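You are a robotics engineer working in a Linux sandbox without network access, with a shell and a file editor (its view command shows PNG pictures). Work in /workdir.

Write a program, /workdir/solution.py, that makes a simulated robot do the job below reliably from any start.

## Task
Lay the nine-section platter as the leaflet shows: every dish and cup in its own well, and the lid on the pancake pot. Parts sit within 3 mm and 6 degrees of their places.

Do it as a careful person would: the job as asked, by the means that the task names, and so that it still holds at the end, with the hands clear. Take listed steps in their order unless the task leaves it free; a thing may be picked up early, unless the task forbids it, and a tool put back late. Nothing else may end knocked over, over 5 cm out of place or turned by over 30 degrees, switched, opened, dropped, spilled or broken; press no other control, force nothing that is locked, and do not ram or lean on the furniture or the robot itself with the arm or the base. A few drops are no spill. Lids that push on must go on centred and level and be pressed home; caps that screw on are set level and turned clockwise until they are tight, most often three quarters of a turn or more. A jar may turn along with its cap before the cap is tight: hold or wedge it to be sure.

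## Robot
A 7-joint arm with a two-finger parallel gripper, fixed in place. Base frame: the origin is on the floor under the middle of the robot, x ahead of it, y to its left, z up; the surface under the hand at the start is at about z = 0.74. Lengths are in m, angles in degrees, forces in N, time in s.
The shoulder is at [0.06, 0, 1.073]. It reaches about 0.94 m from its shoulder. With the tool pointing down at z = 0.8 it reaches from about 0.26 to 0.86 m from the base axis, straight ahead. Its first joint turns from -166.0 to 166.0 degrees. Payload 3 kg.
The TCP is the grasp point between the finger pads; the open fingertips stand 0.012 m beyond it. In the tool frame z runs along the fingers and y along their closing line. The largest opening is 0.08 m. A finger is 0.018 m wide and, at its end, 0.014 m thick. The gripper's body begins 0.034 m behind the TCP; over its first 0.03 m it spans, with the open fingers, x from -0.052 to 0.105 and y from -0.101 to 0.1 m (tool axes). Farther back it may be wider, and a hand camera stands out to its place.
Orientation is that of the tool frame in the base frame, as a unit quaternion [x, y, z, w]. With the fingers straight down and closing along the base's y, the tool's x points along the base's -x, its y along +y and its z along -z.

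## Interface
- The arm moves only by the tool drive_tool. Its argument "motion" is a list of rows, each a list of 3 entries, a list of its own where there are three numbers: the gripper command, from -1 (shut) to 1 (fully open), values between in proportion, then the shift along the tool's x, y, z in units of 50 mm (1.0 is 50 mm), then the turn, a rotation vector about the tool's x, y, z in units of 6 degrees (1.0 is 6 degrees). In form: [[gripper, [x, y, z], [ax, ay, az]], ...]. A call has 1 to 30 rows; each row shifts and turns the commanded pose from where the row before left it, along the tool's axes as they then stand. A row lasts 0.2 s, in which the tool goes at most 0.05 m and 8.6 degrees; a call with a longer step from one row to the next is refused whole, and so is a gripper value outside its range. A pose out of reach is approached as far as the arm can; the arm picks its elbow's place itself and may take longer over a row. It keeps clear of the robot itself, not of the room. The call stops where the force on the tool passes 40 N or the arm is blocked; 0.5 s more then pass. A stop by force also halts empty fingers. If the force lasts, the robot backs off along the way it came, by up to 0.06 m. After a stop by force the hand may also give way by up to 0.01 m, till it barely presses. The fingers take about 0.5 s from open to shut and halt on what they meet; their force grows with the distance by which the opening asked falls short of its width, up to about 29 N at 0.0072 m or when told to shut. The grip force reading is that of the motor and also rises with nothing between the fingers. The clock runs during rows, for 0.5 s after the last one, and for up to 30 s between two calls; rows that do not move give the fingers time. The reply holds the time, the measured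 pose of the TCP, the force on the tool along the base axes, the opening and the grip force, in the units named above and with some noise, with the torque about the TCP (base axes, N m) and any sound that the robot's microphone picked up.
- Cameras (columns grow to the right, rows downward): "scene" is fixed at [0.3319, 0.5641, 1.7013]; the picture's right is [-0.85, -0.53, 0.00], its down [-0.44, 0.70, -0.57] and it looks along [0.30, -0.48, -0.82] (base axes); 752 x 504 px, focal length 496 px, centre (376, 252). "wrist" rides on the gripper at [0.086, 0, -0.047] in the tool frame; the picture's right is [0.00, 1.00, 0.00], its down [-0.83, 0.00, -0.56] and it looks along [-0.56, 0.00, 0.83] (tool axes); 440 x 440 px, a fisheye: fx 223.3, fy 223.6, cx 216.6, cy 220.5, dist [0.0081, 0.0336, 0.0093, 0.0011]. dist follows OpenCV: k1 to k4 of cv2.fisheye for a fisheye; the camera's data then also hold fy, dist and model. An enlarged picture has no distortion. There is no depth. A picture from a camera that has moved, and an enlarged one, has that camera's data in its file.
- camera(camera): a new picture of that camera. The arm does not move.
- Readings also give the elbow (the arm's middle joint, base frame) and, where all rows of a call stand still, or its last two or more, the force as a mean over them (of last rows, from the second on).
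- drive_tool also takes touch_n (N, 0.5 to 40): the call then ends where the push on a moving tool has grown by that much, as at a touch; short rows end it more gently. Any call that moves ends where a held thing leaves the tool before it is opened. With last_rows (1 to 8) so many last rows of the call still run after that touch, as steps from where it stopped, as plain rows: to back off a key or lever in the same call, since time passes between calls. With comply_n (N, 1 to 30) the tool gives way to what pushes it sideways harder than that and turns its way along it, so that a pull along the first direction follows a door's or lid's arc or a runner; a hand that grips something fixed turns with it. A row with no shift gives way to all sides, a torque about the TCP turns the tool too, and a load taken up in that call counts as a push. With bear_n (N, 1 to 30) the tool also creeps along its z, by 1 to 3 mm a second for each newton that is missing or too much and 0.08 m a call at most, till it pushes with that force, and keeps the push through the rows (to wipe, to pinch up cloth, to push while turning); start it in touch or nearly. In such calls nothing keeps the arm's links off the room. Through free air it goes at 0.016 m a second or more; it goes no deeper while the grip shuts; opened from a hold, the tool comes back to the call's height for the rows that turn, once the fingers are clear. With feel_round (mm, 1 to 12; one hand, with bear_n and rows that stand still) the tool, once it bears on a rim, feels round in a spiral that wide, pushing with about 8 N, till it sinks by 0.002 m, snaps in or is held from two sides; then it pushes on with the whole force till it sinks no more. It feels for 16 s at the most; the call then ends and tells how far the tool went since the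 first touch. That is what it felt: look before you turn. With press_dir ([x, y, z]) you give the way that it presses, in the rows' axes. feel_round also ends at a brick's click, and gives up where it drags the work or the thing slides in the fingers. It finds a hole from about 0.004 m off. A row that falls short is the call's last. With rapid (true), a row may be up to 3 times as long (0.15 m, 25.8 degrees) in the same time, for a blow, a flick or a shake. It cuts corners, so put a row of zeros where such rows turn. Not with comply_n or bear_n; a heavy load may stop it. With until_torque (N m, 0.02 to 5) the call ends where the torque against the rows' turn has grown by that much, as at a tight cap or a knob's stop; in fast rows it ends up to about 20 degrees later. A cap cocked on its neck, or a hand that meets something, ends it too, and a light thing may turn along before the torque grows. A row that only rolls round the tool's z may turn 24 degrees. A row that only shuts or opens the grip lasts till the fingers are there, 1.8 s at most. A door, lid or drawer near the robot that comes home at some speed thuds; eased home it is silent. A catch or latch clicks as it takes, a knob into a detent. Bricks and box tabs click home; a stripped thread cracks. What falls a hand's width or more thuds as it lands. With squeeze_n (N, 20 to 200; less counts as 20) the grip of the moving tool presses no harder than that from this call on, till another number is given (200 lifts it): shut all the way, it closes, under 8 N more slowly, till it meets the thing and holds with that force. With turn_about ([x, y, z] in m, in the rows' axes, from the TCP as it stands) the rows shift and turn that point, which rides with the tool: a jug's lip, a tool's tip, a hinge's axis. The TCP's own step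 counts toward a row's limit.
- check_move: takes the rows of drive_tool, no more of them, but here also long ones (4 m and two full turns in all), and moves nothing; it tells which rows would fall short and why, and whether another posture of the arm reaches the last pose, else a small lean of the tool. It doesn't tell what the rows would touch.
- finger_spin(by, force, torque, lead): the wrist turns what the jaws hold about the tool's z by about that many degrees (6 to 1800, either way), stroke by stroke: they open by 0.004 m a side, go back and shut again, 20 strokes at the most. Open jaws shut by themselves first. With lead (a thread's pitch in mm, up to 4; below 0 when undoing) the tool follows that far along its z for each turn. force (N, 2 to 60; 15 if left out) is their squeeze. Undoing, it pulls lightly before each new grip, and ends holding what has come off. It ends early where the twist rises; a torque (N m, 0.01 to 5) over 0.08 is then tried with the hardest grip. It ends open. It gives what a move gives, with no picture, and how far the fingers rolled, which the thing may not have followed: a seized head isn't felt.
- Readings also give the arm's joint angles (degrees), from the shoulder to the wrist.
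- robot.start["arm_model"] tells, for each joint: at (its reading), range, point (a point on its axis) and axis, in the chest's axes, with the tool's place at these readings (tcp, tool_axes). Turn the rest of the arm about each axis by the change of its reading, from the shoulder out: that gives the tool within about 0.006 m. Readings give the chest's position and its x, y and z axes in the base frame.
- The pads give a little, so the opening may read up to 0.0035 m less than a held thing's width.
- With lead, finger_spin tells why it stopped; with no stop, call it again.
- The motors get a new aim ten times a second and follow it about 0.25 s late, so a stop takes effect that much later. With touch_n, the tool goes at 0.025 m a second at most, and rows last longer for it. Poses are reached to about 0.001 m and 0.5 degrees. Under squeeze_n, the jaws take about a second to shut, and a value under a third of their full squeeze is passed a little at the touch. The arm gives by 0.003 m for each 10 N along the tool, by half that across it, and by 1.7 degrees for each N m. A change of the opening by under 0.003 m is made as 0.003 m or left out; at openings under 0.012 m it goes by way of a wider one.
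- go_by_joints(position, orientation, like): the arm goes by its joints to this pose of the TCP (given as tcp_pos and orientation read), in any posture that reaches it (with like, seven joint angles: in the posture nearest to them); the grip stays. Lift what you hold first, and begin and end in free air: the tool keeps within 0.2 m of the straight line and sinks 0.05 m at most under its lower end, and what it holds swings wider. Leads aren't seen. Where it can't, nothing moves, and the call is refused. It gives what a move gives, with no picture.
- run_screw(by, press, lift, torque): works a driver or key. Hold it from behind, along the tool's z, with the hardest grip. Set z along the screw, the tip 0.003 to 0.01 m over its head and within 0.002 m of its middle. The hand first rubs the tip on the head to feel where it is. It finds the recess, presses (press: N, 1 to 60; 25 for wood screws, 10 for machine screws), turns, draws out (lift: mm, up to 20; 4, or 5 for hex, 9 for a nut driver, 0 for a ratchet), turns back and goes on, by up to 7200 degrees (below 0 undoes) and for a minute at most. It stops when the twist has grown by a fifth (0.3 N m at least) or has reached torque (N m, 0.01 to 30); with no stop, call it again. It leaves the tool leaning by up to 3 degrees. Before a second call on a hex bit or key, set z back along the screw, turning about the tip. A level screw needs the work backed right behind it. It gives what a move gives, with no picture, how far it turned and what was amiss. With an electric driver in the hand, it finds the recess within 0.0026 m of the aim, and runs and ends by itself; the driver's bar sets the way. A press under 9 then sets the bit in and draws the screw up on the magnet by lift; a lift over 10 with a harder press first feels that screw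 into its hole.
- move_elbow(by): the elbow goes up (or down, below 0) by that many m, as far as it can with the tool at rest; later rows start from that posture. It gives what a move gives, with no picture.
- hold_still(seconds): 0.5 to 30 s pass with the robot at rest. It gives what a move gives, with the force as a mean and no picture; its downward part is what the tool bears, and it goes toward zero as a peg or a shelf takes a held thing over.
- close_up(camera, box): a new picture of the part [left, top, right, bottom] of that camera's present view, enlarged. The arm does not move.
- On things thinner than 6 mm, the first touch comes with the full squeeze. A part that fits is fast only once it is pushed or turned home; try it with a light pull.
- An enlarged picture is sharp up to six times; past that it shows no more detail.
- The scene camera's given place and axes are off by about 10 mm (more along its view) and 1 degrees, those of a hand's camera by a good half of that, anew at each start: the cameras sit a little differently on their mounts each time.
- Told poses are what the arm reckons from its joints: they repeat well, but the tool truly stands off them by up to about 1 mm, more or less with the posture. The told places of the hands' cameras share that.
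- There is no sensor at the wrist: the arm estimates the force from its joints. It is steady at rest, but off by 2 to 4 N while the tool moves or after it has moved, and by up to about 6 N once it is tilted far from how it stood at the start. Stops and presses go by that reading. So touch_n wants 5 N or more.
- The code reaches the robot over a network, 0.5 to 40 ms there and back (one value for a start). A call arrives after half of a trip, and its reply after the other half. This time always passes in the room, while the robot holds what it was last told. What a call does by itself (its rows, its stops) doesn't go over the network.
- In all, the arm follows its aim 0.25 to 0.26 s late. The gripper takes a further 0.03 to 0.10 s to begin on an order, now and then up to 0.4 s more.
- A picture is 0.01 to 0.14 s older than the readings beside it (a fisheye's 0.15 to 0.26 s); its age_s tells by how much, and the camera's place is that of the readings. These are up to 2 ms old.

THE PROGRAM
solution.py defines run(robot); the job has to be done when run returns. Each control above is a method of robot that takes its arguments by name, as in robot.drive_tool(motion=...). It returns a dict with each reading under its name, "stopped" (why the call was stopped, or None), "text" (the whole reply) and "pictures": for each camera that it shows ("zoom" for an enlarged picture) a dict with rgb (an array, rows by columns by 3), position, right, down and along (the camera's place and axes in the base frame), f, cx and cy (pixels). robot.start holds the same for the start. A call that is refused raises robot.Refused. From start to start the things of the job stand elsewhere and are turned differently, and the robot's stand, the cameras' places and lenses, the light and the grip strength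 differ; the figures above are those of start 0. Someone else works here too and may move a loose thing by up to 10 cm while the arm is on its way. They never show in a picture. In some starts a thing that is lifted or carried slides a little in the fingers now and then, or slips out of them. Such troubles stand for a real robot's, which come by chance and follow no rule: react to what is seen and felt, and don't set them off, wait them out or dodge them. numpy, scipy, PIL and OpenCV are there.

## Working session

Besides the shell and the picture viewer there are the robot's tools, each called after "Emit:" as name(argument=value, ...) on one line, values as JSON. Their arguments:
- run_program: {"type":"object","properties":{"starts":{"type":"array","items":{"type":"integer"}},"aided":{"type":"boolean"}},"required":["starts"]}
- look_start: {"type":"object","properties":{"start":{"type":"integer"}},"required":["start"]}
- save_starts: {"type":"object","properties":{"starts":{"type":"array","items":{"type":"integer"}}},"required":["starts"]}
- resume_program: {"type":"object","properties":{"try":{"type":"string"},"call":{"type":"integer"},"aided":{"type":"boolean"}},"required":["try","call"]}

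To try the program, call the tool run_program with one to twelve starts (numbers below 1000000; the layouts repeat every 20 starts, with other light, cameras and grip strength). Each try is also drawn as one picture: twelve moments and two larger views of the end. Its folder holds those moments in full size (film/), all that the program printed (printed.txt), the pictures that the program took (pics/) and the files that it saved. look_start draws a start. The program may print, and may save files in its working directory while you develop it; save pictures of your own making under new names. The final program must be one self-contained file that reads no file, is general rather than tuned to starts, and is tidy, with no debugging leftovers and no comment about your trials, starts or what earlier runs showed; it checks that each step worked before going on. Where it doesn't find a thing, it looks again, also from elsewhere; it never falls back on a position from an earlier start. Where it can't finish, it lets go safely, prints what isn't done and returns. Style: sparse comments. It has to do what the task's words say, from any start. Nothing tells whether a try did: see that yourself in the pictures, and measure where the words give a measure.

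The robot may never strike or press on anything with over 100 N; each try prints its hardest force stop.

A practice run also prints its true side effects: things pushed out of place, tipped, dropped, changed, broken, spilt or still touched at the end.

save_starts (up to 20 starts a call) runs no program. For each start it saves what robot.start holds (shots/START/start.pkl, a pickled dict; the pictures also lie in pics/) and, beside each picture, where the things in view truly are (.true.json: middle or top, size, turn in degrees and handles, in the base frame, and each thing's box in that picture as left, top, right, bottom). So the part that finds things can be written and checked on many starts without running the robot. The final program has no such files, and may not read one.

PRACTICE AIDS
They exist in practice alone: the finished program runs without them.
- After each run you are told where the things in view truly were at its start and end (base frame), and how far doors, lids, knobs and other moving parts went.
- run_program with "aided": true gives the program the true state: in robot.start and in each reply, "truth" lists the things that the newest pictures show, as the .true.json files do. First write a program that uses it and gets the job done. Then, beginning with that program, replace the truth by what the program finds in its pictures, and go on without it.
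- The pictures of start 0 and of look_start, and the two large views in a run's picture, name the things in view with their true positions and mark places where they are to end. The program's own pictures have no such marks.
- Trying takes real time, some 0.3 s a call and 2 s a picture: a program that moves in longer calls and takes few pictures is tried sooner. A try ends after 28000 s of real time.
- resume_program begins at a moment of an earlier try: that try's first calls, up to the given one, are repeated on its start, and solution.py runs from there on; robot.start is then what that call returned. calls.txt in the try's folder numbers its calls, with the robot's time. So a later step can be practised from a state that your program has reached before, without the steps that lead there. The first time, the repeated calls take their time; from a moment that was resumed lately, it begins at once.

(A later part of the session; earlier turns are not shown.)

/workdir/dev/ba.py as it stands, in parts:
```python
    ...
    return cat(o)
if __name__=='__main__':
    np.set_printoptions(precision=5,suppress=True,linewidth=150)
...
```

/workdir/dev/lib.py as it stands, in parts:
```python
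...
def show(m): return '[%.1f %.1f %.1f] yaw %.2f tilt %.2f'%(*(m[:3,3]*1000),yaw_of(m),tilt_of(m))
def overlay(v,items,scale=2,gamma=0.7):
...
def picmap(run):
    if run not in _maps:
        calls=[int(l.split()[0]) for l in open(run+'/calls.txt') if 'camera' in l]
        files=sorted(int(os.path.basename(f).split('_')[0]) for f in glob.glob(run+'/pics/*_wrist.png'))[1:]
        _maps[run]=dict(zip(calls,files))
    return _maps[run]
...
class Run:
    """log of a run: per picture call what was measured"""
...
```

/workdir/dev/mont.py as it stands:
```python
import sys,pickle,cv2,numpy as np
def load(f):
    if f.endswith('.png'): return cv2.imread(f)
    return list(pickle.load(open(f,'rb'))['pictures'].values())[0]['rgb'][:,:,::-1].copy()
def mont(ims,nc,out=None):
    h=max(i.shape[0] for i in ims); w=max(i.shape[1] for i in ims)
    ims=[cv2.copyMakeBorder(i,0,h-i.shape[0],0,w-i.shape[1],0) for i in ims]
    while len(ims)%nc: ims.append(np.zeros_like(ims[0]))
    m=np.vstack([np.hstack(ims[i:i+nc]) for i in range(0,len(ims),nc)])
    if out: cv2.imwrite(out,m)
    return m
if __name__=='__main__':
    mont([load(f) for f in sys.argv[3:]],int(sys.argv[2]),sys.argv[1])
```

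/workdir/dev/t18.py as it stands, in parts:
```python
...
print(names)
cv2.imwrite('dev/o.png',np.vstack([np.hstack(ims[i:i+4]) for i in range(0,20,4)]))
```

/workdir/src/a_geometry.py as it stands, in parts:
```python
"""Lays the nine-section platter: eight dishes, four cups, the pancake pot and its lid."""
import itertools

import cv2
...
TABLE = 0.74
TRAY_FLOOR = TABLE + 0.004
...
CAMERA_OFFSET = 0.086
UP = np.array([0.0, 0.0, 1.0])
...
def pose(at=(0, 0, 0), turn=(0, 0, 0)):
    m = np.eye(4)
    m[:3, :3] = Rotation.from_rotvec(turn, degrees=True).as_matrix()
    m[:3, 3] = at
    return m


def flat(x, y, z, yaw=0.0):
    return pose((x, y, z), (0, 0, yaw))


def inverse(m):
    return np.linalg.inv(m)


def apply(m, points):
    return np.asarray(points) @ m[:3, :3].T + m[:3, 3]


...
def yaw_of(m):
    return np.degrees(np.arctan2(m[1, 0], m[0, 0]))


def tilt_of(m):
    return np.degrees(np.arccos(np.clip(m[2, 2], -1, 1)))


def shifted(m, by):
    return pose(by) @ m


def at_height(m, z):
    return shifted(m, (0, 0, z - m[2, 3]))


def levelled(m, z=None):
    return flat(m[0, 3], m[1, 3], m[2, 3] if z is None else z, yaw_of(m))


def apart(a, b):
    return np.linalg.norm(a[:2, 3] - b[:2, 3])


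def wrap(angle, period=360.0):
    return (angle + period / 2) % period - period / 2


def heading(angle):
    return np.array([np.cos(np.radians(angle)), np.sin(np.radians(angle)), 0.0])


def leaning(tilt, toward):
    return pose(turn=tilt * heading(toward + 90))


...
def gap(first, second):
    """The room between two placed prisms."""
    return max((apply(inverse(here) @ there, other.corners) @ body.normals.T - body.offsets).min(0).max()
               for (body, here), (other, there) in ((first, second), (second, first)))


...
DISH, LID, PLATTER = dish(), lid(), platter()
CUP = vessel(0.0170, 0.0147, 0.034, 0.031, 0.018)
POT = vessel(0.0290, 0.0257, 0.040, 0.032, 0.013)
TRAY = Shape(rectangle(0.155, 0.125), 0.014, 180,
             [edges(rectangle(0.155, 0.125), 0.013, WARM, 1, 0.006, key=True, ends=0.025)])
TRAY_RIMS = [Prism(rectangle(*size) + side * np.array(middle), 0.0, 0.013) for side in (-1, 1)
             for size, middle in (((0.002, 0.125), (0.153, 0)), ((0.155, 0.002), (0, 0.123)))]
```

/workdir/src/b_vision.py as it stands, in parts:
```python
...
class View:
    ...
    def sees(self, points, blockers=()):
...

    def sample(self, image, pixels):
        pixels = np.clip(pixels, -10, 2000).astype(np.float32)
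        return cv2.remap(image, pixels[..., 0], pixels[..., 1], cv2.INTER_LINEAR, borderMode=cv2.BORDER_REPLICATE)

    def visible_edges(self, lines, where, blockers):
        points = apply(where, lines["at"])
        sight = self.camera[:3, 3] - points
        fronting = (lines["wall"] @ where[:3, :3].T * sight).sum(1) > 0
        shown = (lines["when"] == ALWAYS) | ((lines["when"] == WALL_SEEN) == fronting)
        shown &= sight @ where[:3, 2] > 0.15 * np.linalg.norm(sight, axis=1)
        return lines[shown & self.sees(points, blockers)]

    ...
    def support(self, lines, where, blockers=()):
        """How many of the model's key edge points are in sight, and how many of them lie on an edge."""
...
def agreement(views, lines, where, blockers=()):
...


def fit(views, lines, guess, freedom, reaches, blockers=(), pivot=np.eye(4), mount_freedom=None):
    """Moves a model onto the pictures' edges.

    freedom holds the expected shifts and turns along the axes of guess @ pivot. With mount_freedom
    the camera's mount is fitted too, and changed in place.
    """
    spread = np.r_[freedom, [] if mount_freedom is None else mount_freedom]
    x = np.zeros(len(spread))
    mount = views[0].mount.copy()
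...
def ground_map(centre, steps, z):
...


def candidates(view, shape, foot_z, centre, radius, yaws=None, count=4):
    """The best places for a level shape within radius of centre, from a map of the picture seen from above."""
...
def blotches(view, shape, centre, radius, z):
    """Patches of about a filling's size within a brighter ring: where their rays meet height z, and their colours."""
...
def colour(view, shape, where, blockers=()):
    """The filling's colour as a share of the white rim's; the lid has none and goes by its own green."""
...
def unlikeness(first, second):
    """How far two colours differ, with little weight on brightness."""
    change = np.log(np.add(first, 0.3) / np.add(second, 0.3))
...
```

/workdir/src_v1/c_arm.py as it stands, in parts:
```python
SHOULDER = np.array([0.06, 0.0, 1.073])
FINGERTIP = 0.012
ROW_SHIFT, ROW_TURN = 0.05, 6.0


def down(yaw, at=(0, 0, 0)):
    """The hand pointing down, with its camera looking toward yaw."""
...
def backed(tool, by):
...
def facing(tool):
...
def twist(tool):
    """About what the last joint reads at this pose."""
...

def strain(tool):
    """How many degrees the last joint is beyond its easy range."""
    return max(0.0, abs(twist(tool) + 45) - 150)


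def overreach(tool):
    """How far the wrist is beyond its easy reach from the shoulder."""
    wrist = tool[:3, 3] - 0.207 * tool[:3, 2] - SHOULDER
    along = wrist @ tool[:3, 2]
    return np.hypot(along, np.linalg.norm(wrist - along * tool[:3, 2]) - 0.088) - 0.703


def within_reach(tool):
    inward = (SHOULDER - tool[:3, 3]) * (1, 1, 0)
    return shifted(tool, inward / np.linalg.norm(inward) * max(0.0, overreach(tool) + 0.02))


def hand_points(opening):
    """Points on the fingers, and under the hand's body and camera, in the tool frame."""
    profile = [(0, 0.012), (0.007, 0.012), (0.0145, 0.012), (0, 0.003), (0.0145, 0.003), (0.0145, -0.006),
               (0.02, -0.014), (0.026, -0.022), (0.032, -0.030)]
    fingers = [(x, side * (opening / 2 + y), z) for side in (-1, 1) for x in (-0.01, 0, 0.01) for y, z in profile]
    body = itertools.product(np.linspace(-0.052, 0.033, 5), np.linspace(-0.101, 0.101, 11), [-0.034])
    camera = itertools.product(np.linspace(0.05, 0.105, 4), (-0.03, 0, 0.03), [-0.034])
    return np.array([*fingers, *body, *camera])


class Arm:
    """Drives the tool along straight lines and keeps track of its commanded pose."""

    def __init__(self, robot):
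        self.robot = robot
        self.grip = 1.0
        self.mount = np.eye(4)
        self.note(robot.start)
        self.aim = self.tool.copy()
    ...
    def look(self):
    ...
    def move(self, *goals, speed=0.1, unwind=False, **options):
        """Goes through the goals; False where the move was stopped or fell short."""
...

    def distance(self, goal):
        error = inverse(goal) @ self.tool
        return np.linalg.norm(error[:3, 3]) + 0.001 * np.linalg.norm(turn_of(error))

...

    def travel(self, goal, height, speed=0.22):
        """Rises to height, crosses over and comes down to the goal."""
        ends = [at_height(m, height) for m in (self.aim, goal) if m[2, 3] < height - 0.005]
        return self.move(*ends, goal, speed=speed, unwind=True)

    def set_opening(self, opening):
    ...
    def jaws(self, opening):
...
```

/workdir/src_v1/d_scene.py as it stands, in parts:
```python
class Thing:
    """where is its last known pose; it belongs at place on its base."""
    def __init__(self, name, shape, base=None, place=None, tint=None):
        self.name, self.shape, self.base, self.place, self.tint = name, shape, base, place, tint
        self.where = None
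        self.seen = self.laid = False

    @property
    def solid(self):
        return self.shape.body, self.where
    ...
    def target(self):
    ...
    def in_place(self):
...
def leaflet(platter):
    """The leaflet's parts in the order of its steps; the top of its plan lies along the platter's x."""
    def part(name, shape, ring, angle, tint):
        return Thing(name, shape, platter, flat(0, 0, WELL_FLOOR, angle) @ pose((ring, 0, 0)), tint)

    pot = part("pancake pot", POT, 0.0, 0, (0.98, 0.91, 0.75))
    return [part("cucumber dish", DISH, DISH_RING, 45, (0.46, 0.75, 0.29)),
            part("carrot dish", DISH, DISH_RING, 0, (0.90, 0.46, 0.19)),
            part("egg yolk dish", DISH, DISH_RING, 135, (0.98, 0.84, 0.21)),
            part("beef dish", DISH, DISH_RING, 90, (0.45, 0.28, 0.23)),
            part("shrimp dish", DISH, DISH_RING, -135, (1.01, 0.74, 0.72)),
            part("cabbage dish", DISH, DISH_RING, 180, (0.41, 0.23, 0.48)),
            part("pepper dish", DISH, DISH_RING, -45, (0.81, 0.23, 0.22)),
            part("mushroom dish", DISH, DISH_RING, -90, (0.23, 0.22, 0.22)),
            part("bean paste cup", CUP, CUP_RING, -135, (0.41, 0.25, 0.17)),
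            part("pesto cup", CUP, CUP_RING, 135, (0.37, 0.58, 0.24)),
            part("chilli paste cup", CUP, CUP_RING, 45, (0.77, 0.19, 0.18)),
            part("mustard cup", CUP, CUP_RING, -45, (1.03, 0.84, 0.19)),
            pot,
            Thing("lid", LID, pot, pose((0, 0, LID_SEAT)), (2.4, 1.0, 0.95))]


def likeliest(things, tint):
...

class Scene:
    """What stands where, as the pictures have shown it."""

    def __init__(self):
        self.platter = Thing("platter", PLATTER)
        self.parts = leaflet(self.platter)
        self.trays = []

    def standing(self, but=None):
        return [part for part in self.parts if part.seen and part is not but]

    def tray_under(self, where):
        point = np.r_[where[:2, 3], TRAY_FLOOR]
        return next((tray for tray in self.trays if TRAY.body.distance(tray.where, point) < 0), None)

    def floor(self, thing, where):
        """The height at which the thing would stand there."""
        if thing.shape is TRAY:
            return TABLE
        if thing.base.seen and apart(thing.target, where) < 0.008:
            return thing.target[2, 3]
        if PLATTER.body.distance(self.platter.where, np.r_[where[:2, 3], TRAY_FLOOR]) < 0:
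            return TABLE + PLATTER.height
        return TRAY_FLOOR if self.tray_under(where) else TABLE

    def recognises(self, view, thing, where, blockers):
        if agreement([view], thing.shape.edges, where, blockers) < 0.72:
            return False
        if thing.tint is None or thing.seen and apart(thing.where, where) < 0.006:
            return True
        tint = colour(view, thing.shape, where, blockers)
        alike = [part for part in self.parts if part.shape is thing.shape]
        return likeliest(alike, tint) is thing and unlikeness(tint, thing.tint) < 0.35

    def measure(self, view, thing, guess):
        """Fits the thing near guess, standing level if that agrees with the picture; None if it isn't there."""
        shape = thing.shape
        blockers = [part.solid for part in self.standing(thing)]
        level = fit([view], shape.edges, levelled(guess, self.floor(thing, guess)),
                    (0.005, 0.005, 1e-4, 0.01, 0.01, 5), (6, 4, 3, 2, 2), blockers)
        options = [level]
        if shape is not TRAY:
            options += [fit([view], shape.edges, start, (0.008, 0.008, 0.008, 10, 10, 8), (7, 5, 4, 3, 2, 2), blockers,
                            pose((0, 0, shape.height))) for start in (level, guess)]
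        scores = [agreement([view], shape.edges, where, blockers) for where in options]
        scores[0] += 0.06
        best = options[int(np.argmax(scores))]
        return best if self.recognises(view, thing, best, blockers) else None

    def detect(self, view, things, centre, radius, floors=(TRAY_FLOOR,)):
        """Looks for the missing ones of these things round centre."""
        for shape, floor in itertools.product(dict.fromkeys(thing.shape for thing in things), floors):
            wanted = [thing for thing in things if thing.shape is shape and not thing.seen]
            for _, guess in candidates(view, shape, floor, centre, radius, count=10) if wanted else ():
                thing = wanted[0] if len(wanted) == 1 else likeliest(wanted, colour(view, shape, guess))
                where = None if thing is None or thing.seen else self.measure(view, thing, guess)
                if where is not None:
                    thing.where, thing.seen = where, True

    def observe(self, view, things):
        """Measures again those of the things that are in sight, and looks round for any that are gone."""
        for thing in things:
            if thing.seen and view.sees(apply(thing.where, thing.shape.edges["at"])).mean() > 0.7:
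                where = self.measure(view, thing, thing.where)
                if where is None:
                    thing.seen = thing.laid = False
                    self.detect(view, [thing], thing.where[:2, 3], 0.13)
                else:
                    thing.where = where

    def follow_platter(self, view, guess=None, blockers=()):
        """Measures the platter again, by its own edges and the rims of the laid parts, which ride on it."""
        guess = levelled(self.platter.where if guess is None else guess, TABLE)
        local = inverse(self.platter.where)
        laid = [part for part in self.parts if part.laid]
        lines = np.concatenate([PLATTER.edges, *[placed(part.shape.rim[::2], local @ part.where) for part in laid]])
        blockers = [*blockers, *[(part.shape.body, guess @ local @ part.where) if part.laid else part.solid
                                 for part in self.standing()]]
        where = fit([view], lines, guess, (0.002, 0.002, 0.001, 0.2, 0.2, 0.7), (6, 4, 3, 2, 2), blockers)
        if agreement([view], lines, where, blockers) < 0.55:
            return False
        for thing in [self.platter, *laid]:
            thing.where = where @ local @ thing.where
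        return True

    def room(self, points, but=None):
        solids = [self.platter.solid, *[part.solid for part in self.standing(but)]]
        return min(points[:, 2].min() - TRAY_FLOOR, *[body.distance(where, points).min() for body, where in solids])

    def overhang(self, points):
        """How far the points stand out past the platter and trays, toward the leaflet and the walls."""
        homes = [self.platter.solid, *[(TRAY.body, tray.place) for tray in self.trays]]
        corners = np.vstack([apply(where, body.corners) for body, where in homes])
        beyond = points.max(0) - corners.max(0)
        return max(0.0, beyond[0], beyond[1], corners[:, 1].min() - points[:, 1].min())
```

```bash
cd /workdir && python3 - <<'E'
def sub(f,a,b):
    s=open(f).read(); assert s.count(a)==1,(f,a,s.count(a)); open(f,'w').write(s.replace(a,b))
def cut(f,a,b,new):
    s=open(f).read(); i=s.index(a); j=s.index(b,i) if b else len(s); open(f,'w').write(s[:i]+new+s[j:])
G,V,A,S,J=['src/'+x for x in ('a_geometry.py','b_vision.py','c_arm.py','d_scene.py','e_job.py')]
sub(G,'import itertools\n','import functools\nimport itertools\nfrom collections import namedtuple\n')

# vision
sub(V,'''        shown &= sight @ where[:3, 2] > 0.15 * np.linalg.norm(sight, axis=1)
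''','''        shown &= sight @ where[:3, 2] > 0.2 * np.linalg.norm(sight, axis=1)
''')
sub(V,'''    def sample(self''','''    def shows(self, shape, where, blockers):
        sight = self.camera[:3, 3] - apply(where, shape.height * UP)
        return sight @ where[:3, 2] > 0.4 * np.linalg.norm(sight) \\
            and self.sees(apply(where, shape.rim["at"]), blockers).mean() > 0.6

    def sample(self''')
sub(V,'''def fit(views''','''def evidence(views, lines, where, blockers):
    in_sight, on_edge = np.sum([view.support(lines, where, blockers) for view in views], axis=0)
    return on_edge - 0.5 * in_sight


def fit(views''')

# arm
sub(A,'''FINGERTIP = 0.012
''','''FINGERTIP = 0.012
SQUEEZE = 0.004
TOUCH = 6.0
''')
cut(A,'def strain(tool)','def overreach','''def slant(tool):
    return 180 - tilt_of(tool)


def strain(tool):
    """How many degrees the last joint is beyond its easy range."""
    return max(0.0, abs(twist(tool) + 45) + 0.6 * slant(tool) - 150)


def cramp(tool):
    """How far the wrist is nearer to the robot than is easy."""
    return max(0.0, 0.32 - np.linalg.norm(backed(tool, 0.207)[:2, 3] - SHOULDER[:2]))


''')
cut(A,'def hand_points','class Arm','''@functools.lru_cache
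def hand_points(opening):
    """Points on the fingers, and round the hand's body and camera, in the tool frame."""
    profile = [(0, 0.012), (0.007, 0.012), (0.0145, 0.012), (0, 0.003), (0.0145, 0.003), (0.0145, -0.006),
               (0.02, -0.014), (0.026, -0.022), (0.032, -0.030)]
    fingers = [(x, side * (opening / 2 + y), z) for side in (-1, 1) for x in (-0.01, 0, 0.01) for y, z in profile]
    body = itertools.product(np.linspace(-0.052, 0.033, 5), np.linspace(-0.101, 0.101, 11), [-0.034])
    camera = itertools.product(np.linspace(0.05, 0.105, 4), (-0.03, 0, 0.03), [-0.034])
    behind = itertools.product((-0.065, 0.11), (-0.03, 0.03), [-0.07])
    return np.array([*fingers, *body, *camera, *behind])


''')
sub(A,'''    def distance(self, goal):''','''    def feel(self, goal, force=TOUCH):
        """Goes to the goal unless it touches something first; whether it got there."""
        return self.move(goal, touch_n=force) or self.distance(goal) < 0.003

    def distance(self, goal):''')
sub(A,'def travel(self, goal, height, speed=0.22):','def travel(self, goal, height, speed):')
open(A,'a').write('''
    def pinch(self, width):
        """Closes gently on a thing of about that width; False where there is none."""
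        for opening in (width - SQUEEZE, width - 2 * SQUEEZE):
            self.jaws(opening)
            if self.opening > opening + 0.002:
                return self.opening < width + 0.005
        return False

    @property
    def holding(self):
        return self.opening > (self.grip + 1) * 0.04 + 0.0012
''')

# scene
sub(S,'''        self.seen = self.laid = False

''','''        self.seen = self.laid = False
        self.missed = []

''')
cut(S,'class Scene','    def follow_platter','''class Scene:
    """What stands where, as the pictures have shown it."""

    def __init__(self):
        self.platter = Thing("platter", PLATTER)
        self.parts = leaflet(self.platter)
        self.trays = []
        self.load = None

    def standing(self, but=None):
        return [part for part in self.parts if part.where is not None and part not in (but, self.load)]

    def blockers(self, but=None):
        return [part.solid for part in self.standing(but)]

    def neighbours(self, thing):
        return [part for part in self.standing(thing) if not part.laid and apart(part.where, thing.where) < 0.125]

    def tray_under(self, where):
        point = np.r_[where[:2, 3], TRAY_FLOOR]
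        return next((tray for tray in self.trays if TRAY.body.distance(tray.where, point) < 0), None)

    def riders(self, tray):
        return [part for part in self.standing() if self.tray_under(part.where) is tray]

    def floor(self, thing, where):
        """The height at which the thing would stand there."""
        if thing.shape is TRAY:
            return TABLE
        if thing.base.seen and apart(thing.target, where) < 0.008:
            return thing.target[2, 3]
        if PLATTER.body.distance(self.platter.where, np.r_[where[:2, 3], TRAY_FLOOR]) < 0:
            return TABLE + PLATTER.height
        return TRAY_FLOOR if self.tray_under(where) else TABLE

    def stands_level(self, thing):
        return thing.seen and tilt_of(thing.where) < 2 and abs(thing.where[2, 3] - self.floor(thing, thing.where)) < 0.002

    def recognises(self, views, thing, where, blockers):
        if agreement(views, thing.shape.edges, where, blockers) < 0.72:
            return False
        if thing.tint is None or thing.seen and apart(thing.where, where) < 0.006:
            return True
        clearest = max(views, key=lambda view: evidence([view], thing.shape.edges, where, blockers))
        tint = colour(clearest, thing.shape, where, blockers)
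        alike = [part for part in self.parts if part.shape is thing.shape]
        return likeliest(alike, tint) is thing and unlikeness(tint, thing.tint) < 0.35

    def measure(self, views, thing, guess):
        """Fits the thing near guess, standing level if that agrees with the pictures; None if it isn't there."""
        shape, blockers = thing.shape, self.blockers(thing)

        def loosely(start, shift, turn, reaches):
            return fit(views, shape.edges, start, [shift] * 3 + [turn] * 3, reaches, blockers, pose(shape.height * UP))

        level = fit(views, shape.edges, levelled(guess, self.floor(thing, guess)),
                    (0.005, 0.005, 1e-4, 0.01, 0.01, 5), (6, 4, 3, 2, 2), blockers)
        options = [(level, 0.06)]
        if shape is not TRAY:
            options += [(loosely(start, 0.008, 10, (7, 5, 4, 3, 2, 2)), 0.0) for start in (level, guess)]
        if tilt_of(guess) > 5:
            options += [(loosely(guess, 0.0005, 0.5, (2, 2)), 0.04)]
        best, _ = max(options, key=lambda option: agreement(views, shape.edges, option[0], blockers) + option[1])
        return best if self.recognises(views, thing, best, blockers) else None

    def detect(self, view, things, centre, radius, floor=TRAY_FLOOR):
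        """Looks for the missing ones of these things, standing round centre."""
        for shape in dict.fromkeys(thing.shape for thing in things):
            wanted = [thing for thing in things if thing.shape is shape and not thing.seen]
            for _, guess in candidates(view, shape, floor, centre, radius, count=10) if wanted else ():
                thing = wanted[0] if len(wanted) == 1 else likeliest(wanted, colour(view, shape, guess))
                where = None if thing is None or thing.seen else self.measure([view], thing, guess)
                if where is not None:
                    thing.where, thing.seen = where, True

    def leads(self, views, part, centre, radius):
        """Where the pictures show patches of the part's filling, the likeliest first."""
        found = [(unlikeness(tint, part.tint), view, point) for view in views
                 for point, tint in blotches(view, part.shape, centre, radius, TRAY_FLOOR + 0.025)]
        leads = []
        for doubt, view, point in sorted(found, key=lambda lead: lead[0]):
            if doubt < 0.4 and not any(view is other and np.linalg.norm(point - near) < 0.012 for other, near in leads):
                leads.append((view, point))
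        return leads

    def detect_askew(self, views, part, centre, radius):
        """Looks for a part that may lean or lie, by trying its mouth in all attitudes on each lead."""
        shape, blockers = part.shape, self.blockers(part)
        mouth = pose(shape.height * UP)
        attitudes = [leaning(tilt, toward) @ flat(0, 0, 0, yaw) for tilt, step in ((0, 360), (30, 60), (60, 36), (90, 30))
                     for toward in range(0, 360, step) for yaw in range(0, shape.period or 1, 30)]
        guesses = [part.where] if part.seen else []
        part.seen = False
        for view, point in self.leads(views, part, centre, radius)[:8]:
            starts = [pose(point) @ attitude @ inverse(mouth) for attitude in attitudes]
            fits = [fit([view], shape.rim[::2], start, (0.01, 0.01, 0.01, 20, 20, 20), (9, 6, 4, 3), (), mouth)
                    for start in starts if view.shows(shape, start, ())]
            guesses += sorted(fits, key=lambda where: -evidence([view], shape.edges, where, blockers))[:6]
        found = [where for where in (self.measure(views, part, guess) for guess in guesses) if where is not None]
        if found:
            part.where, part.seen = max(found, key=lambda where: evidence(views, shape.edges, where, blockers)), True

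    def observe(self, views, things):
        """Measures again those of the things that are in sight, and looks round for any that are gone."""
        for thing in things:
            showing = [view for view in views if view.shows(thing.shape, thing.where, self.blockers(thing))]
            if showing:
                where = self.measure(showing, thing, thing.where)
                if where is None:
                    thing.seen = thing.laid = False
                    self.detect(showing[-1], [thing], thing.where[:2, 3], 0.13)
                else:
                    thing.where, thing.seen = where, True

''')
cut(S,'    def room(self',None,'''    def room(self, points, but=None):
        """How far each point is from the things on the table."""
        solids = [self.platter.solid, *self.blockers(but), *[(rim, tray.where) for tray in self.trays for rim in TRAY_RIMS]]
        return np.min([body.distance(where, points) for body, where in solids], axis=0)

    def overhang(self, points):
        """How far the points stand out past the platter and trays, toward the leaflet and the walls."""
        homes = [self.platter.solid, *[(TRAY.body, tray.place) for tray in self.trays]]
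        corners = np.vstack([apply(where, body.corners) for body, where in homes])
        return points - np.clip(points, (0.0, corners[:, 1].min(), 0.0), (*corners[:, :2].max(0), np.inf))

    def free_spot(self, near):
        """A bare place within easy reach, best on a tray."""
        spots = ground_map((0.54, 0.0), np.arange(-0.5, 0.51, 0.02), TRAY_FLOOR + 0.002).reshape(-1, 3)
        spots = spots[(spots[:, 0] > 0.35) & (np.abs(np.hypot(*spots[:, :2].T) - 0.57) < 0.15)]
        outside = sum(np.abs(self.overhang(spots + (0.1, side, 0))).sum(1) for side in (-0.1, 0.1))
        bare = np.array([self.tray_under(pose(spot)) is None for spot in spots])
        cost = 100 * (outside - np.minimum(self.room(spots), 0.09)) + 3 * np.linalg.norm(spots - near, axis=1) + bare
        return spots[cost.argmin()]
''')
E
cat > src/e_job.py <<'E'


HOVER = 0.075
CRUISE = 0.85
CARRY = 0.797
MOUTH = 0.016
PITCH_RANGE = (-25, 50)
ATTEMPTS = 8
NUDGES = [(0, 0), (0, 0), (-0.0012, 0), (0, 0.0012), (0, -0.0012), (0.0012, 0)]

# A part in a plain grip can be laid at once; from any other it is first set down and taken anew.
Grip = namedtuple("Grip", "cost tool held width opening plain")


@functools.lru_cache
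def grips(shape):
    """The ways to hold a part, cheapest first, with the tool's pose in the part's frame."""
    if shape.period:
        stances = [(0, side, (0, slide), shape.width, abs(slide) < 0.01)
                   for side in (90, -90) for slide in np.arange(-2, 3) * 0.006]
        stances += [(0, side, (slide, 0), 0.0637 + 0.83 * slide, False)
                    for side in (0, 180) for slide in (0, -0.009, -0.018)]
    else:
        stances = [(turn, 90, (0, 0), shape.width, True) for turn in range(0, 360, 15)]
    ways = []
    for stance, pitch, spare in itertools.product(stances, range(-110, 111, 10), (0, 0.005)):
        turn, side, middle, width, plain = stance
        tool = flat(*middle, shape.height - shape.depth / 2, side) @ pose(turn=(0, 180 + pitch, 0))
        tool = backed(tool, FINGERTIP - shape.depth / 2 + spare)
        held = inverse(tool)
        if apply(held, shape.body.corners)[:, 2].min() < -0.031 or spare and abs(pitch) > 40 and not shape.period:
            continue
        lean_left = pitch - np.clip(pitch, *PITCH_RANGE)
        cost = 600 * spare + 300 * np.linalg.norm(middle) + 6 * (not plain or pitch != 0) + 0.006 * lean_left ** 2
        ways += [Grip(cost + 300 * (0.009 - margin), flat(0, 0, 0, turn) @ tool, held, width,
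                      min(0.08, width + 2 * margin), plain and pitch == 0) for margin in (0.009, 0.005, 0.003)]
    return sorted(ways, key=lambda grip: grip.cost)


def fingertips(grip):
    return apply(grip.tool, [(0, side * grip.opening / 2, FINGERTIP) for side in (-1, 1)])


class Trouble(Exception):
    """A step did not work."""


class Lost(Trouble):
    """A thing is nowhere to be seen."""


class Job:
    def __init__(self, robot):
        self.arm = Arm(robot)
        self.scene = Scene()
        self.rest = self.arm.tool.copy()
        self.held = None

    def do(self):
        self.survey()
        for _ in range(3):
            for part in self.scene.parts:
                if not part.laid and (part.base.laid or part.base is self.scene.platter):
                    self.persist(self.lay, part)
            self.inspect()
            if all(part.laid for part in self.scene.parts):
                break
        for tray in self.scene.trays:
            self.persist(self.return_tray, tray)

    def persist(self, step, thing):
        for _ in range(ATTEMPTS):
            try:
                return step(thing)
            except Trouble as trouble:
                print(f"{thing.name}: {trouble}")
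                self.let_go()
                if isinstance(trouble, Lost):
                    return

    def undone(self):
        return [f"the {part.name} is not in its place" for part in self.scene.parts if not part.laid] + \
            ["a tray is not put back" for tray in self.scene.trays if apart(tray.where, tray.place) > 0.03]

    # Moving

    def clear_height(self, goal):
        """The tool's height at which the hand and its load clear everything on the way to the goal."""
        load, points = self.scene.load, hand_points(0.08)
        if load:
            points = np.vstack([points, apply(self.held, load.shape.body.corners)])
        hang = max(-(points @ tool[2, :3]).min() for tool in (self.arm.aim, goal))
        height = hang + max([CARRY] + [part.top + 0.012 for part in self.scene.standing()])
        return height if load else max(CRUISE, height + 0.01)

    def go(self, goal):
        arrived = self.arm.travel(goal, self.clear_height(goal), 0.12 if self.scene.load else 0.22)
        self.check_grip()
        if not arrived:
            raise Trouble("the arm was stopped on its way")

    def carry_over(self, goal):
        self.go(at_height(goal, self.clear_height(goal)))

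    def check_grip(self):
        scene = self.scene
        if scene.load and not self.arm.holding:
            part, scene.load = scene.load, None
            part.where = levelled(self.arm.tool @ self.held, TRAY_FLOOR)
            raise Trouble("it slipped out of the fingers")

    # Looking

    def look_from(self, x, y, z, yaw):
        tool = within_reach(down(yaw, (x, y, z)))
        self.go(down(yaw + 180, tool[:3, 3]) if strain(tool) else tool)
        return self.arm.look()

    def survey(self):
        scene = self.scene
        self.find_platter()
        x, y = scene.platter.where[:2, 3]
        views = [self.look_from(x, y, z, yaw) for z, yaw in ((0.95, 0), (0.90, -80), (0.95, 90), (0.90, 170))]
        where = fit(views, PLATTER.edges, levelled(scene.platter.where, TABLE), (0.01, 0.01, 2e-4, 0.05, 0.05, 3),
                    (12, 10, 8, 6, 4, 3, 2, 2), mount_freedom=[0.006] * 3 + [0.7] * 3)
        if agreement(views, PLATTER.edges, where) < 0.75:
            raise Trouble("the platter could not be measured")
        scene.platter.where = where
        for side in (1, -1):
            centre = 0.62, y + side * 0.33
            view = self.look_from(centre[0] - 0.02, centre[1], 0.97, side * 90)
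            tray = Thing("tray", TRAY)
            scene.detect(view, [tray], centre, 0.15, TABLE)
            if tray.seen:
                tray.where = tray.place = flat(*tray.where[:3, 3], wrap(yaw_of(tray.where), 180))
                scene.trays.append(tray)
            scene.detect(view, scene.parts, centre, 0.24)
        self.orient_plan()

    def orient_plan(self):
        """The platter is the same all four ways round: takes the one that faces the robot and suits the wrist."""
        platter = self.scene.platter
        dishes = [part for part in self.scene.standing() if part.shape is DISH]

        def cost(where):
            return abs(yaw_of(where)) + 10 * sum(
                min(strain(dish.where @ down(side)) + strain(where @ dish.place @ down(side)) for side in (90, -90))
                for dish in dishes)

        platter.where = min((platter.where @ flat(0, 0, 0, turn) for turn in (0, 90, 180, 270)), key=cost)

    def find_platter(self):
        scene, platter = self.scene, self.scene.platter
        spots = [(0.55, 0.03), (0.55, -0.2), (0.55, 0.25), (0.42, 0.0)]
        for x, y in spots if platter.where is None else [platter.where[:2, 3]] + spots:
            view = self.look_from(x, y, 1.0, 0)
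            for _, guess in candidates(view, PLATTER, TABLE, (x + 0.03, y), 0.3, count=2):
                if platter.where is None:
                    guess = fit([view], PLATTER.edges, guess, (0.01, 0.01, 0.005, 1, 1, 3), (8, 6, 4, 3, 2))
                    if agreement([view], PLATTER.edges, guess) > 0.7:
                        platter.where, platter.seen = guess, True
                        return
                else:
                    yaw = yaw_of(platter.where)
                    if scene.follow_platter(view, flat(*guess[:3, 3], yaw + wrap(yaw_of(guess) - yaw, 90))):
                        return
        raise Trouble("the platter was not found")

    def search(self, thing):
        """Looks for a thing round its last place, and then all over the table."""
        middle = self.scene.platter.where[1, 3]
        places = [((x, middle + y), 0.97, 0.24, 3) for y in (0.0, -0.3, 0.3) for x in (0.64, 0.44)]
        if thing.where is not None:
            places.insert(0, (thing.where[:2, 3], 0.88, 0.16, 6))
        self.arm.set_opening(0.08)
        if not any(self.look_round(thing, *place) for place in places):
            raise Lost("it was not found")

    def look_round(self, thing, centre, z, radius, count):
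        """Looks at a place from all sides, unless the thing is soon seen standing level."""
        scene, views = self.scene, []
        ahead = facing(self.arm.tool) + twist(self.arm.tool)
        yaws = ahead + 45 + (np.arange(count) - (count - 1) / 2) * 285 / max(count - 1, 3)
        for yaw in yaws if twist(self.arm.tool) > -45 else yaws[::-1]:
            tool = down(yaw, np.r_[centre, z] - 0.04 * heading(yaw))
            beyond = scene.overhang(apply(tool, hand_points(0.08)))
            views.append(self.look_from(*tool[:3, 3] - beyond.max(0) - beyond.min(0), yaw))
            scene.follow_platter(views[-1])
            for floor in (TRAY_FLOOR, 0.77):
                scene.detect(views[-1], [thing], centre, radius, floor)
            if scene.stands_level(thing):
                return True
        if thing.shape is not TRAY:
            scene.detect_askew(views, thing, centre, radius)
        if thing.seen:
            scene.observe(views, scene.neighbours(thing))
        return thing.seen

    def inspect(self):
        scene = self.scene
        view = self.look_from(*scene.platter.where[:2, 3], 0.92, 0)
        if not scene.follow_platter(view):
            self.find_platter()
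            view = self.look_from(*scene.platter.where[:2, 3], 0.92, 0)
        laid = [part for part in scene.parts if part.laid]
        scene.observe([view], laid)
        for part in laid:
            part.laid = part.in_place()

    # Choosing how to hold

    def awkwardness(self, tool, opening, part):
        scene = self.scene
        points = np.vstack([apply(backed(tool, by), hand_points(opening)) for by in (0, 0.012, 0.03, 0.06)])
        room = min(scene.room(points, part).min(), points[:, 2].min() - TRAY_FLOOR + 0.001)
        return 3000 * max(0.0, 0.0025 - room) + 200 * max(0.0, 0.008 - room) + 0.3 * strain(tool) \
            + 1000 * max(0.0, overreach(tool), overreach(backed(tool, HOVER))) + 100 * cramp(tool) \
            + 40 * np.abs(scene.overhang(points)).max() + 0.003 * abs(twist(tool) - twist(self.arm.tool))

    def choose_grasp(self, part):
        best = Grip(np.inf, *[None] * 5)
        for grip in grips(part.shape):
            if grip.cost > best.cost:
                break
            grasp = grip._replace(tool=part.where @ grip.tool)
            if slant(grasp.tool) > 45:
                continue
            cost = grip.cost + 0.1 * slant(grasp.tool) + self.awkwardness(grasp.tool, grip.opening, part)
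            if grip.plain and part.shape.period:
                cost += 0.3 * strain(part.target @ grip.tool)
            for tip in part.missed:
                cost += 5 * np.exp(-((fingertips(grasp) - tip) ** 2).sum(1) / 0.01 ** 2).sum()
            if cost < best.cost:
                best = grasp._replace(cost=cost)
        if best.tool is None:
            raise Trouble("there is no way to take hold of it")
        return best

    def choose_release(self, part):
        """The part's turn about its place, and the opening that frees it; best with the camera over the platter."""
        def cost(option):
            turn, opening = option
            tool = part.target @ turn @ inverse(self.held)
            return self.awkwardness(tool, opening, part) - 100 * opening \
                + 20 * apart(tool @ pose((CAMERA_OFFSET, 0, 0)), self.scene.platter.where)

        turns = [flat(0, 0, 0, turn) for turn in range(0, 360, part.shape.period or 15)]
        return min(itertools.product(turns, part.shape.width + np.array([0.01, 0.007, 0.0045])), key=cost)

    # Handling the parts

    def lay(self, part):
        grasp = self.approach(part)
        if not part.in_place():
            self.pick(part, grasp)
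            self.put(part)
            view = self.arm.look()
            self.scene.follow_platter(view)
            self.scene.observe([view], [part])
            if not part.in_place():
                raise Trouble("it does not sit in its place")
        part.laid = True

    def approach(self, part):
        """Brings the open hand over the part, till a look from there confirms the grasp."""
        scene = self.scene
        for _ in range(6):
            if not part.seen:
                self.search(part)
            if out_of_reach(part.where, 0.005) and scene.tray_under(part.where):
                self.pull_tray(scene.tray_under(part.where))
                continue
            grasp = self.choose_grasp(part)
            self.arm.set_opening(grasp.opening)
            self.go(backed(grasp.tool, HOVER))
            view = self.arm.look()
            if apart(part.where, scene.platter.where) < 0.2:
                scene.follow_platter(view)
            scene.observe([view], [part] + scene.neighbours(part))
            if part.seen:
                grasp = self.choose_grasp(part)
                if self.arm.distance(backed(grasp.tool, HOVER)) < 0.025:
                    return grasp
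        raise Trouble("no steady view of it")

    def pick(self, part, grasp):
        arm = self.arm
        arm.set_opening(grasp.opening)
        part.missed.extend(fingertips(grasp))
        if not (arm.move(backed(grasp.tool, HOVER - 0.02)) and arm.feel(grasp.tool)):
            raise Trouble("the fingers met something on their way down")
        if not arm.pinch(grasp.width):
            raise Trouble("the fingers did not close on it")
        self.scene.load, self.held, part.seen = part, grasp.held, False
        if grasp.plain:
            part.missed.clear()
        self.carry_over(arm.aim)
        if not grasp.plain:
            raise Trouble("it is held askew and must be set down first")
        self.measure_hold(arm.look())

    def measure_hold(self, view):
        """Finds how the load sits in the fingers, where it may have slid down, along or round."""
        lines, blockers = self.scene.load.shape.held_edges, self.scene.blockers()

        def trial(x, z, pitch):
            guess = pose((x, 0, z), (0, pitch, 0)) @ self.held
            where = fit([view], lines, view.tool @ guess, (0.003, 0.0005, 0.003, 0.4, 4 if pitch else 0.05, 0.5),
                        (3, 2, 2), blockers, inverse(guess))
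            held = inverse(view.tool) @ where
            doubt = 0.06 * bool(pitch) + 5 * np.linalg.norm(held[:3, 3] - self.held[:3, 3])
            return agreement([view], lines, where, blockers) - doubt, held

        score, held = trial(0, 0, 0)
        if score < 0.87:
            slides = itertools.product(np.arange(-3, 4) * 0.0025, np.arange(-2, 5) * 0.0025, (0, -4, 4, -11, 11))
            score, held = max(itertools.starmap(trial, slides), key=lambda result: result[0])
        if score < 0.5:
            raise Trouble("it is not seen in the fingers")
        self.held = held

    def sight(self):
        """Measures the load and the platter in one picture; False where the platter is not seen."""
        view = self.arm.look()
        self.measure_hold(view)
        return self.scene.follow_platter(view, blockers=[(self.scene.load.shape.body, view.tool @ self.held)])

    def put(self, part):
        arm = self.arm

        def over(height, nudge=(0, 0)):
            return part.target @ pose((*nudge, height)) @ turn @ inverse(self.held)

        for nudge in NUDGES:
            for _ in range(4):
                turn, opening = self.choose_release(part)
                self.carry_over(over(0))
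                if not self.sight():
                    self.find_platter()
                elif apart(arm.tool, over(0)) < 0.015:
                    break
            else:
                raise Trouble("its place is not in view")
            self.carry_over(over(0))
            arm.feel(over(MOUTH))
            self.check_grip()
            self.sight()
            if apart(arm.tool, over(MOUTH)) < 0.006:
                arm.move(over(MOUTH, nudge))
                arm.feel(over(-0.005, nudge), 2 * TOUCH if part.shape is LID else TOUCH)
                self.check_grip()
                if arm.tool[2, 3] - over(0)[2, 3] < 0.003:
                    return self.release(opening)
        raise Trouble("it does not go into its place")

    def release(self, opening):
        arm, scene, part = self.arm, self.scene, self.scene.load
        where = arm.tool @ self.held
        part.where, part.seen, scene.load = levelled(where, scene.floor(part, where)), True, None
        part.missed.clear()
        arm.jaws(opening)
        arm.move(backed(arm.aim, HOVER))

    def set_down(self):
        """Stands the load on a free spot, as nearly upright as the hand can hold it."""
        arm, part = self.arm, self.scene.load
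        spot, opening = self.scene.free_spot(arm.tool[:3, 3]), arm.opening + 0.012
        pitch = np.clip(np.degrees(np.arctan2(self.held[0, 2], -self.held[2, 2])), *PITCH_RANGE)
        tools = [flat(*spot, yaw) @ pose(turn=(0, 180 + pitch, 0)) for yaw in range(0, 360, 15)]
        hang = spot[2] - apply(tools[0] @ self.held, part.shape.body.corners)[:, 2].min()
        tool = min((shifted(tool, hang * UP) for tool in tools), key=lambda tool: self.awkwardness(tool, opening, part))
        height = self.clear_height(tool)
        arm.travel(at_height(tool, height), height, 0.12)
        self.check_grip()
        arm.feel(at_height(arm.aim, TABLE + hang - 0.006))
        self.release(opening)

    def let_go(self):
        """Sets any load down and lifts the hand clear."""
        arm = self.arm
        if self.scene.load:
            try:
                self.set_down()
            except Trouble as trouble:
                print(trouble)
        if arm.holding or arm.tool[2, 3] < CARRY:
            arm.jaws(arm.opening + 0.008 * arm.holding)
        if arm.tool[2, 3] < CRUISE - 0.01:
            arm.move(backed(arm.aim, 0.04), at_height(backed(arm.aim, 0.04), CRUISE + 0.03))

    # Handling the trays

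    def pull_tray(self, tray):
        """Draws a tray nearer, clear of the platter, till all that is on it can be reached."""
        scene = self.scene
        untouched = apart(tray.where, tray.place) < 0.012
        self.view_tray(tray)
        if untouched:
            tray.place = tray.where
        riders = scene.riders(tray)
        others = [scene.platter] + [part for part in scene.standing() if part not in riders]

        def room(shift):
            return min(gap((TRAY.body, shifted(tray.where, shift)), other.solid) for other in others)

        options = []
        for angle in range(-20, 21, 5):
            way = -heading(yaw_of(tray.where) + angle)
            for length in np.arange(0.02, 0.23, 0.01):
                if room(length * way) < min(0.012, room(0 * way) + 0.04 * length):
                    break
                if not any(out_of_reach(shifted(part.where, length * way), 0.02) for part in riders):
                    options.append((length + 0.003 * abs(angle), length * way))
                    break
        if not options:
            raise Trouble("it is out of reach, and its tray has no room to come nearer")
        self.slide_tray(tray, shifted(tray.where, min(options, key=lambda option: option[0])[1]))

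    def return_tray(self, tray):
        if apart(tray.where, tray.place) > 0.012:
            self.view_tray(tray)
            self.slide_tray(tray, tray.place)
        if apart(tray.where, tray.place) > 0.012:
            raise Trouble("it is not back in its place")

    def view_tray(self, tray):
        scene = self.scene
        side = np.sign(tray.where[1, 3] - scene.platter.where[1, 3])
        yaw = yaw_of(tray.where)
        view = self.look_from(*tray.where[:2, 3] - (0.03, 0), 0.97, side * 90)
        scene.observe([view], [tray] + scene.riders(tray))
        if not tray.seen:
            self.search(tray)
        tray.where = flat(*tray.where[:3, 3], yaw + wrap(yaw_of(tray.where) - yaw, 180))

    def slide_tray(self, tray, goal):
        """Pinches the tray's near rim and slides it over the table."""
        arm, opening = self.arm, 0.022
        holds = [down(side, (-0.1535, offset, 0.019)) for side in (90, -90) for offset in np.arange(-0.06, 0.061, 0.005)]
        hold = min(holds, key=lambda hold: 10 * abs(hold[1, 3]) + self.awkwardness(tray.where @ hold, opening, None))
        arm.set_opening(opening)
        self.go(backed(tray.where @ hold, HOVER + 0.015))
        if not (arm.move(backed(tray.where @ hold, 0.05)) and arm.feel(tray.where @ hold)):
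            raise Trouble("the fingers met something at the tray's rim")
        arm.jaws(0)
        if not 0.001 < arm.opening < 0.007:
            raise Trouble("the fingers did not close on the tray's rim")
        before, moved = arm.tool, [tray] + self.scene.riders(tray)
        arm.move(goal @ hold, speed=0.05)
        change = levelled(arm.tool @ inverse(before), 0.0)
        for thing in moved:
            thing.where = change @ thing.where
        arm.jaws(opening)
        arm.move(backed(arm.aim, HOVER))
        self.view_tray(tray)


def run(robot):
    job = Job(robot)
    try:
        job.do()
    except (Trouble, robot.Refused) as trouble:
        print(f"Stopped: {trouble}")
    job.let_go()
    job.arm.travel(job.rest, CRUISE + 0.05, 0.22)
    undone = job.undone()
    print("Not done: " + "; ".join(undone) if undone else "The platter is laid.")
E
python3 - <<'E'
f='/workdir/src/c_arm.py'; s=open(f).read()
s=s.replace('''def within_reach(tool):''','''def out_of_reach(where, margin):
    return overreach(down(0, where[:3, 3] + 0.03 * UP)) > -margin


def within_reach(tool):''')
open(f,'w').write(s)
E
cat > dev/t19.py <<'E'
from lib import *
import time
R=Run('runs/010_start5')
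ns=[n for n in picmap(R.run) if 212<n<260]
for n in ns:
    v=R.view(n); print(n,np.round(v.tool[:3,3]*1000),round(facing(v.tool)))
for sh in (DISH,CUP,POT,LID):
    t=time.time(); print(len(grips(sh)),time.time()-t)
E
python3 dev/t19.py
```

```text
214 [535. 224. 890.] 30
216 [536. 224. 920.] 120
218 [536. 224. 891.] -60
220 [ 619. -400.  970.] 0
222 [ 420. -399.  970.] 0
224 [620.  -0. 969.] 0
226 [420.  -0. 970.] 0
228 [619. 400. 970.] 0
230 [420. 399. 970.] 0
232 [497. 255. 844.] -59
234 [492. 277. 890.] -59
236 [492. 278. 921.] 31
238 [492. 278. 889.] -149
241 [ 619. -400.  969.] 0
243 [ 420. -400.  970.] 0
245 [620.   0. 969.] 0
247 [420.  -0. 969.] 0
249 [620. 400. 970.] 0
251 [420. 400. 971.] 0
253 [503. 252. 839.] -60
255 [494. 276. 890.] -60
257 [493. 277. 920.] 30
259 [494. 276. 890.] -149
1638 0.05105233192443848
2304 0.07920336723327637
2160 0.08023953437805176
2304 0.0771477222442627
```

```bash
cd /workdir && cat > dev/t19.py <<'E'
from lib import *
import time
def scene_at(R,n):
    sc=Scene(); by={p.name:p for p in sc.parts}
    for k in sorted(R.ev):
        if k>n: break
        for kind,name,w,ok,l in R.ev[k]:
            if kind=='platter' and ok: sc.platter.where=w; sc.platter.seen=True
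            if kind=='measure' and ok and name in by: by[name].where=w; by[name].seen=True
            if kind=='measure' and ok and name=='tray':
                t=next((t for t in sc.trays if (t.where[1,3]>0.05)==(w[1,3]>0.05)),None)
                if t is None: t=Thing('tray',TRAY); sc.trays.append(t); t.place=w
                t.where=w; t.seen=True
    for p in sc.parts:
        if p.name in R.laid[n]: p.where=p.target; p.laid=True
    return sc,by
if __name__=='__main__':
  ims=[]
  for run,name,ns,c in (('010_start5','pesto cup',(214,216,218),(0.535,0.224)),('010_start10','beef dish',(88,),(0.67,-0.122))):
    R=Run('runs/'+run); sc,by=scene_at(R,ns[0]-1); p=by[name]; p.seen=False
    vs=[R.view(n) for n in ns]
    t=time.time(); L=sc.leads(vs,p,c,0.16); print(time.time()-t,[(vs.index(v),np.round(q[:2]*1000)) for v,q in L])
    sc.detect_askew(vs,p,c,0.16); print(time.time()-t,p.seen,show(p.where),apply(p.where,p.shape.height/2*UP)*1000,p.where[:3,2])
    ims+=[overlay(v,[(p.shape.edges,p.where)],1.6) for v in vs]
    t=time.time(); g=None
    j=Job.__new__(Job); j.scene=sc; j.arm=type('A',(),dict(tool=vs[-1].tool))()
    g=j.choose_grasp(p); print(time.time()-t,g.cost,g.width,g.opening,g.plain,show(g.tool),slant(g.tool),np.degrees(np.arctan2(g.held[0,2],-g.held[2,2])), sc.room(apply(g.tool,hand_points(g.opening)),p).min())
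    print('spot',sc.free_spot(g.tool[:3,3]))
  cv2.imwrite('dev/o.png',np.vstack([np.hstack(ims[:2]),np.hstack(ims[2:])]))
E
python3 dev/t19.py
```

```text
0.19467711448669434 [(2, array([675.,  81.])), (2, array([663.,  88.])), (2, array([540., 123.])), (2, array([501., 266.])), (2, array([512., 130.])), (1, array([524.,  75.])), (0, array([492.,  86.])), (1, array([489., 251.])), (2, array([586., 111.])), (0, array([495., 235.])), (1, array([611., 170.])), (0, array([532., 302.]))]
5.584898471832275 False [536.2 224.4 744.0] yaw 0.00 tilt 0.00 [536.2 224.4 761. ] [0. 0. 1.]
0.12135481834411621 0.0004531578763687776 0.034 0.052000000000000005 True [536.2 224.4 772.0] yaw 120.00 tilt 180.00 0.0 -7.016709298534876e-15 0.008749803937681811
spot [0.38 0.22 0.75]
0.09063410758972168 [(0, array([ 692., -189.])), (0, array([703.,  20.])), (0, array([520., -44.])), (0, array([822., -37.])), (0, array([ 641., -173.])), (0, array([556.,  17.])), (0, array([ 514., -184.])), (0, array([ 524., -237.])), (0, array([ 735., -154.])), (0, array([ 738., -169.]))]
9.413231372833252 True [706.1 -186.4 770.5] yaw 27.21 tilt 32.31 [ 698.1  -186.82  783.18] [-0.53 -0.03  0.85]
0.5173704624176025 11.125499376792373 0.0637 0.0737 False [695.1 -185.6 794.1] yaw -163.15 tilt 157.72 22.28455610135913 49.999999999999986 0.0024155251314034454
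spot [ 0.38 -0.18  0.75]
```

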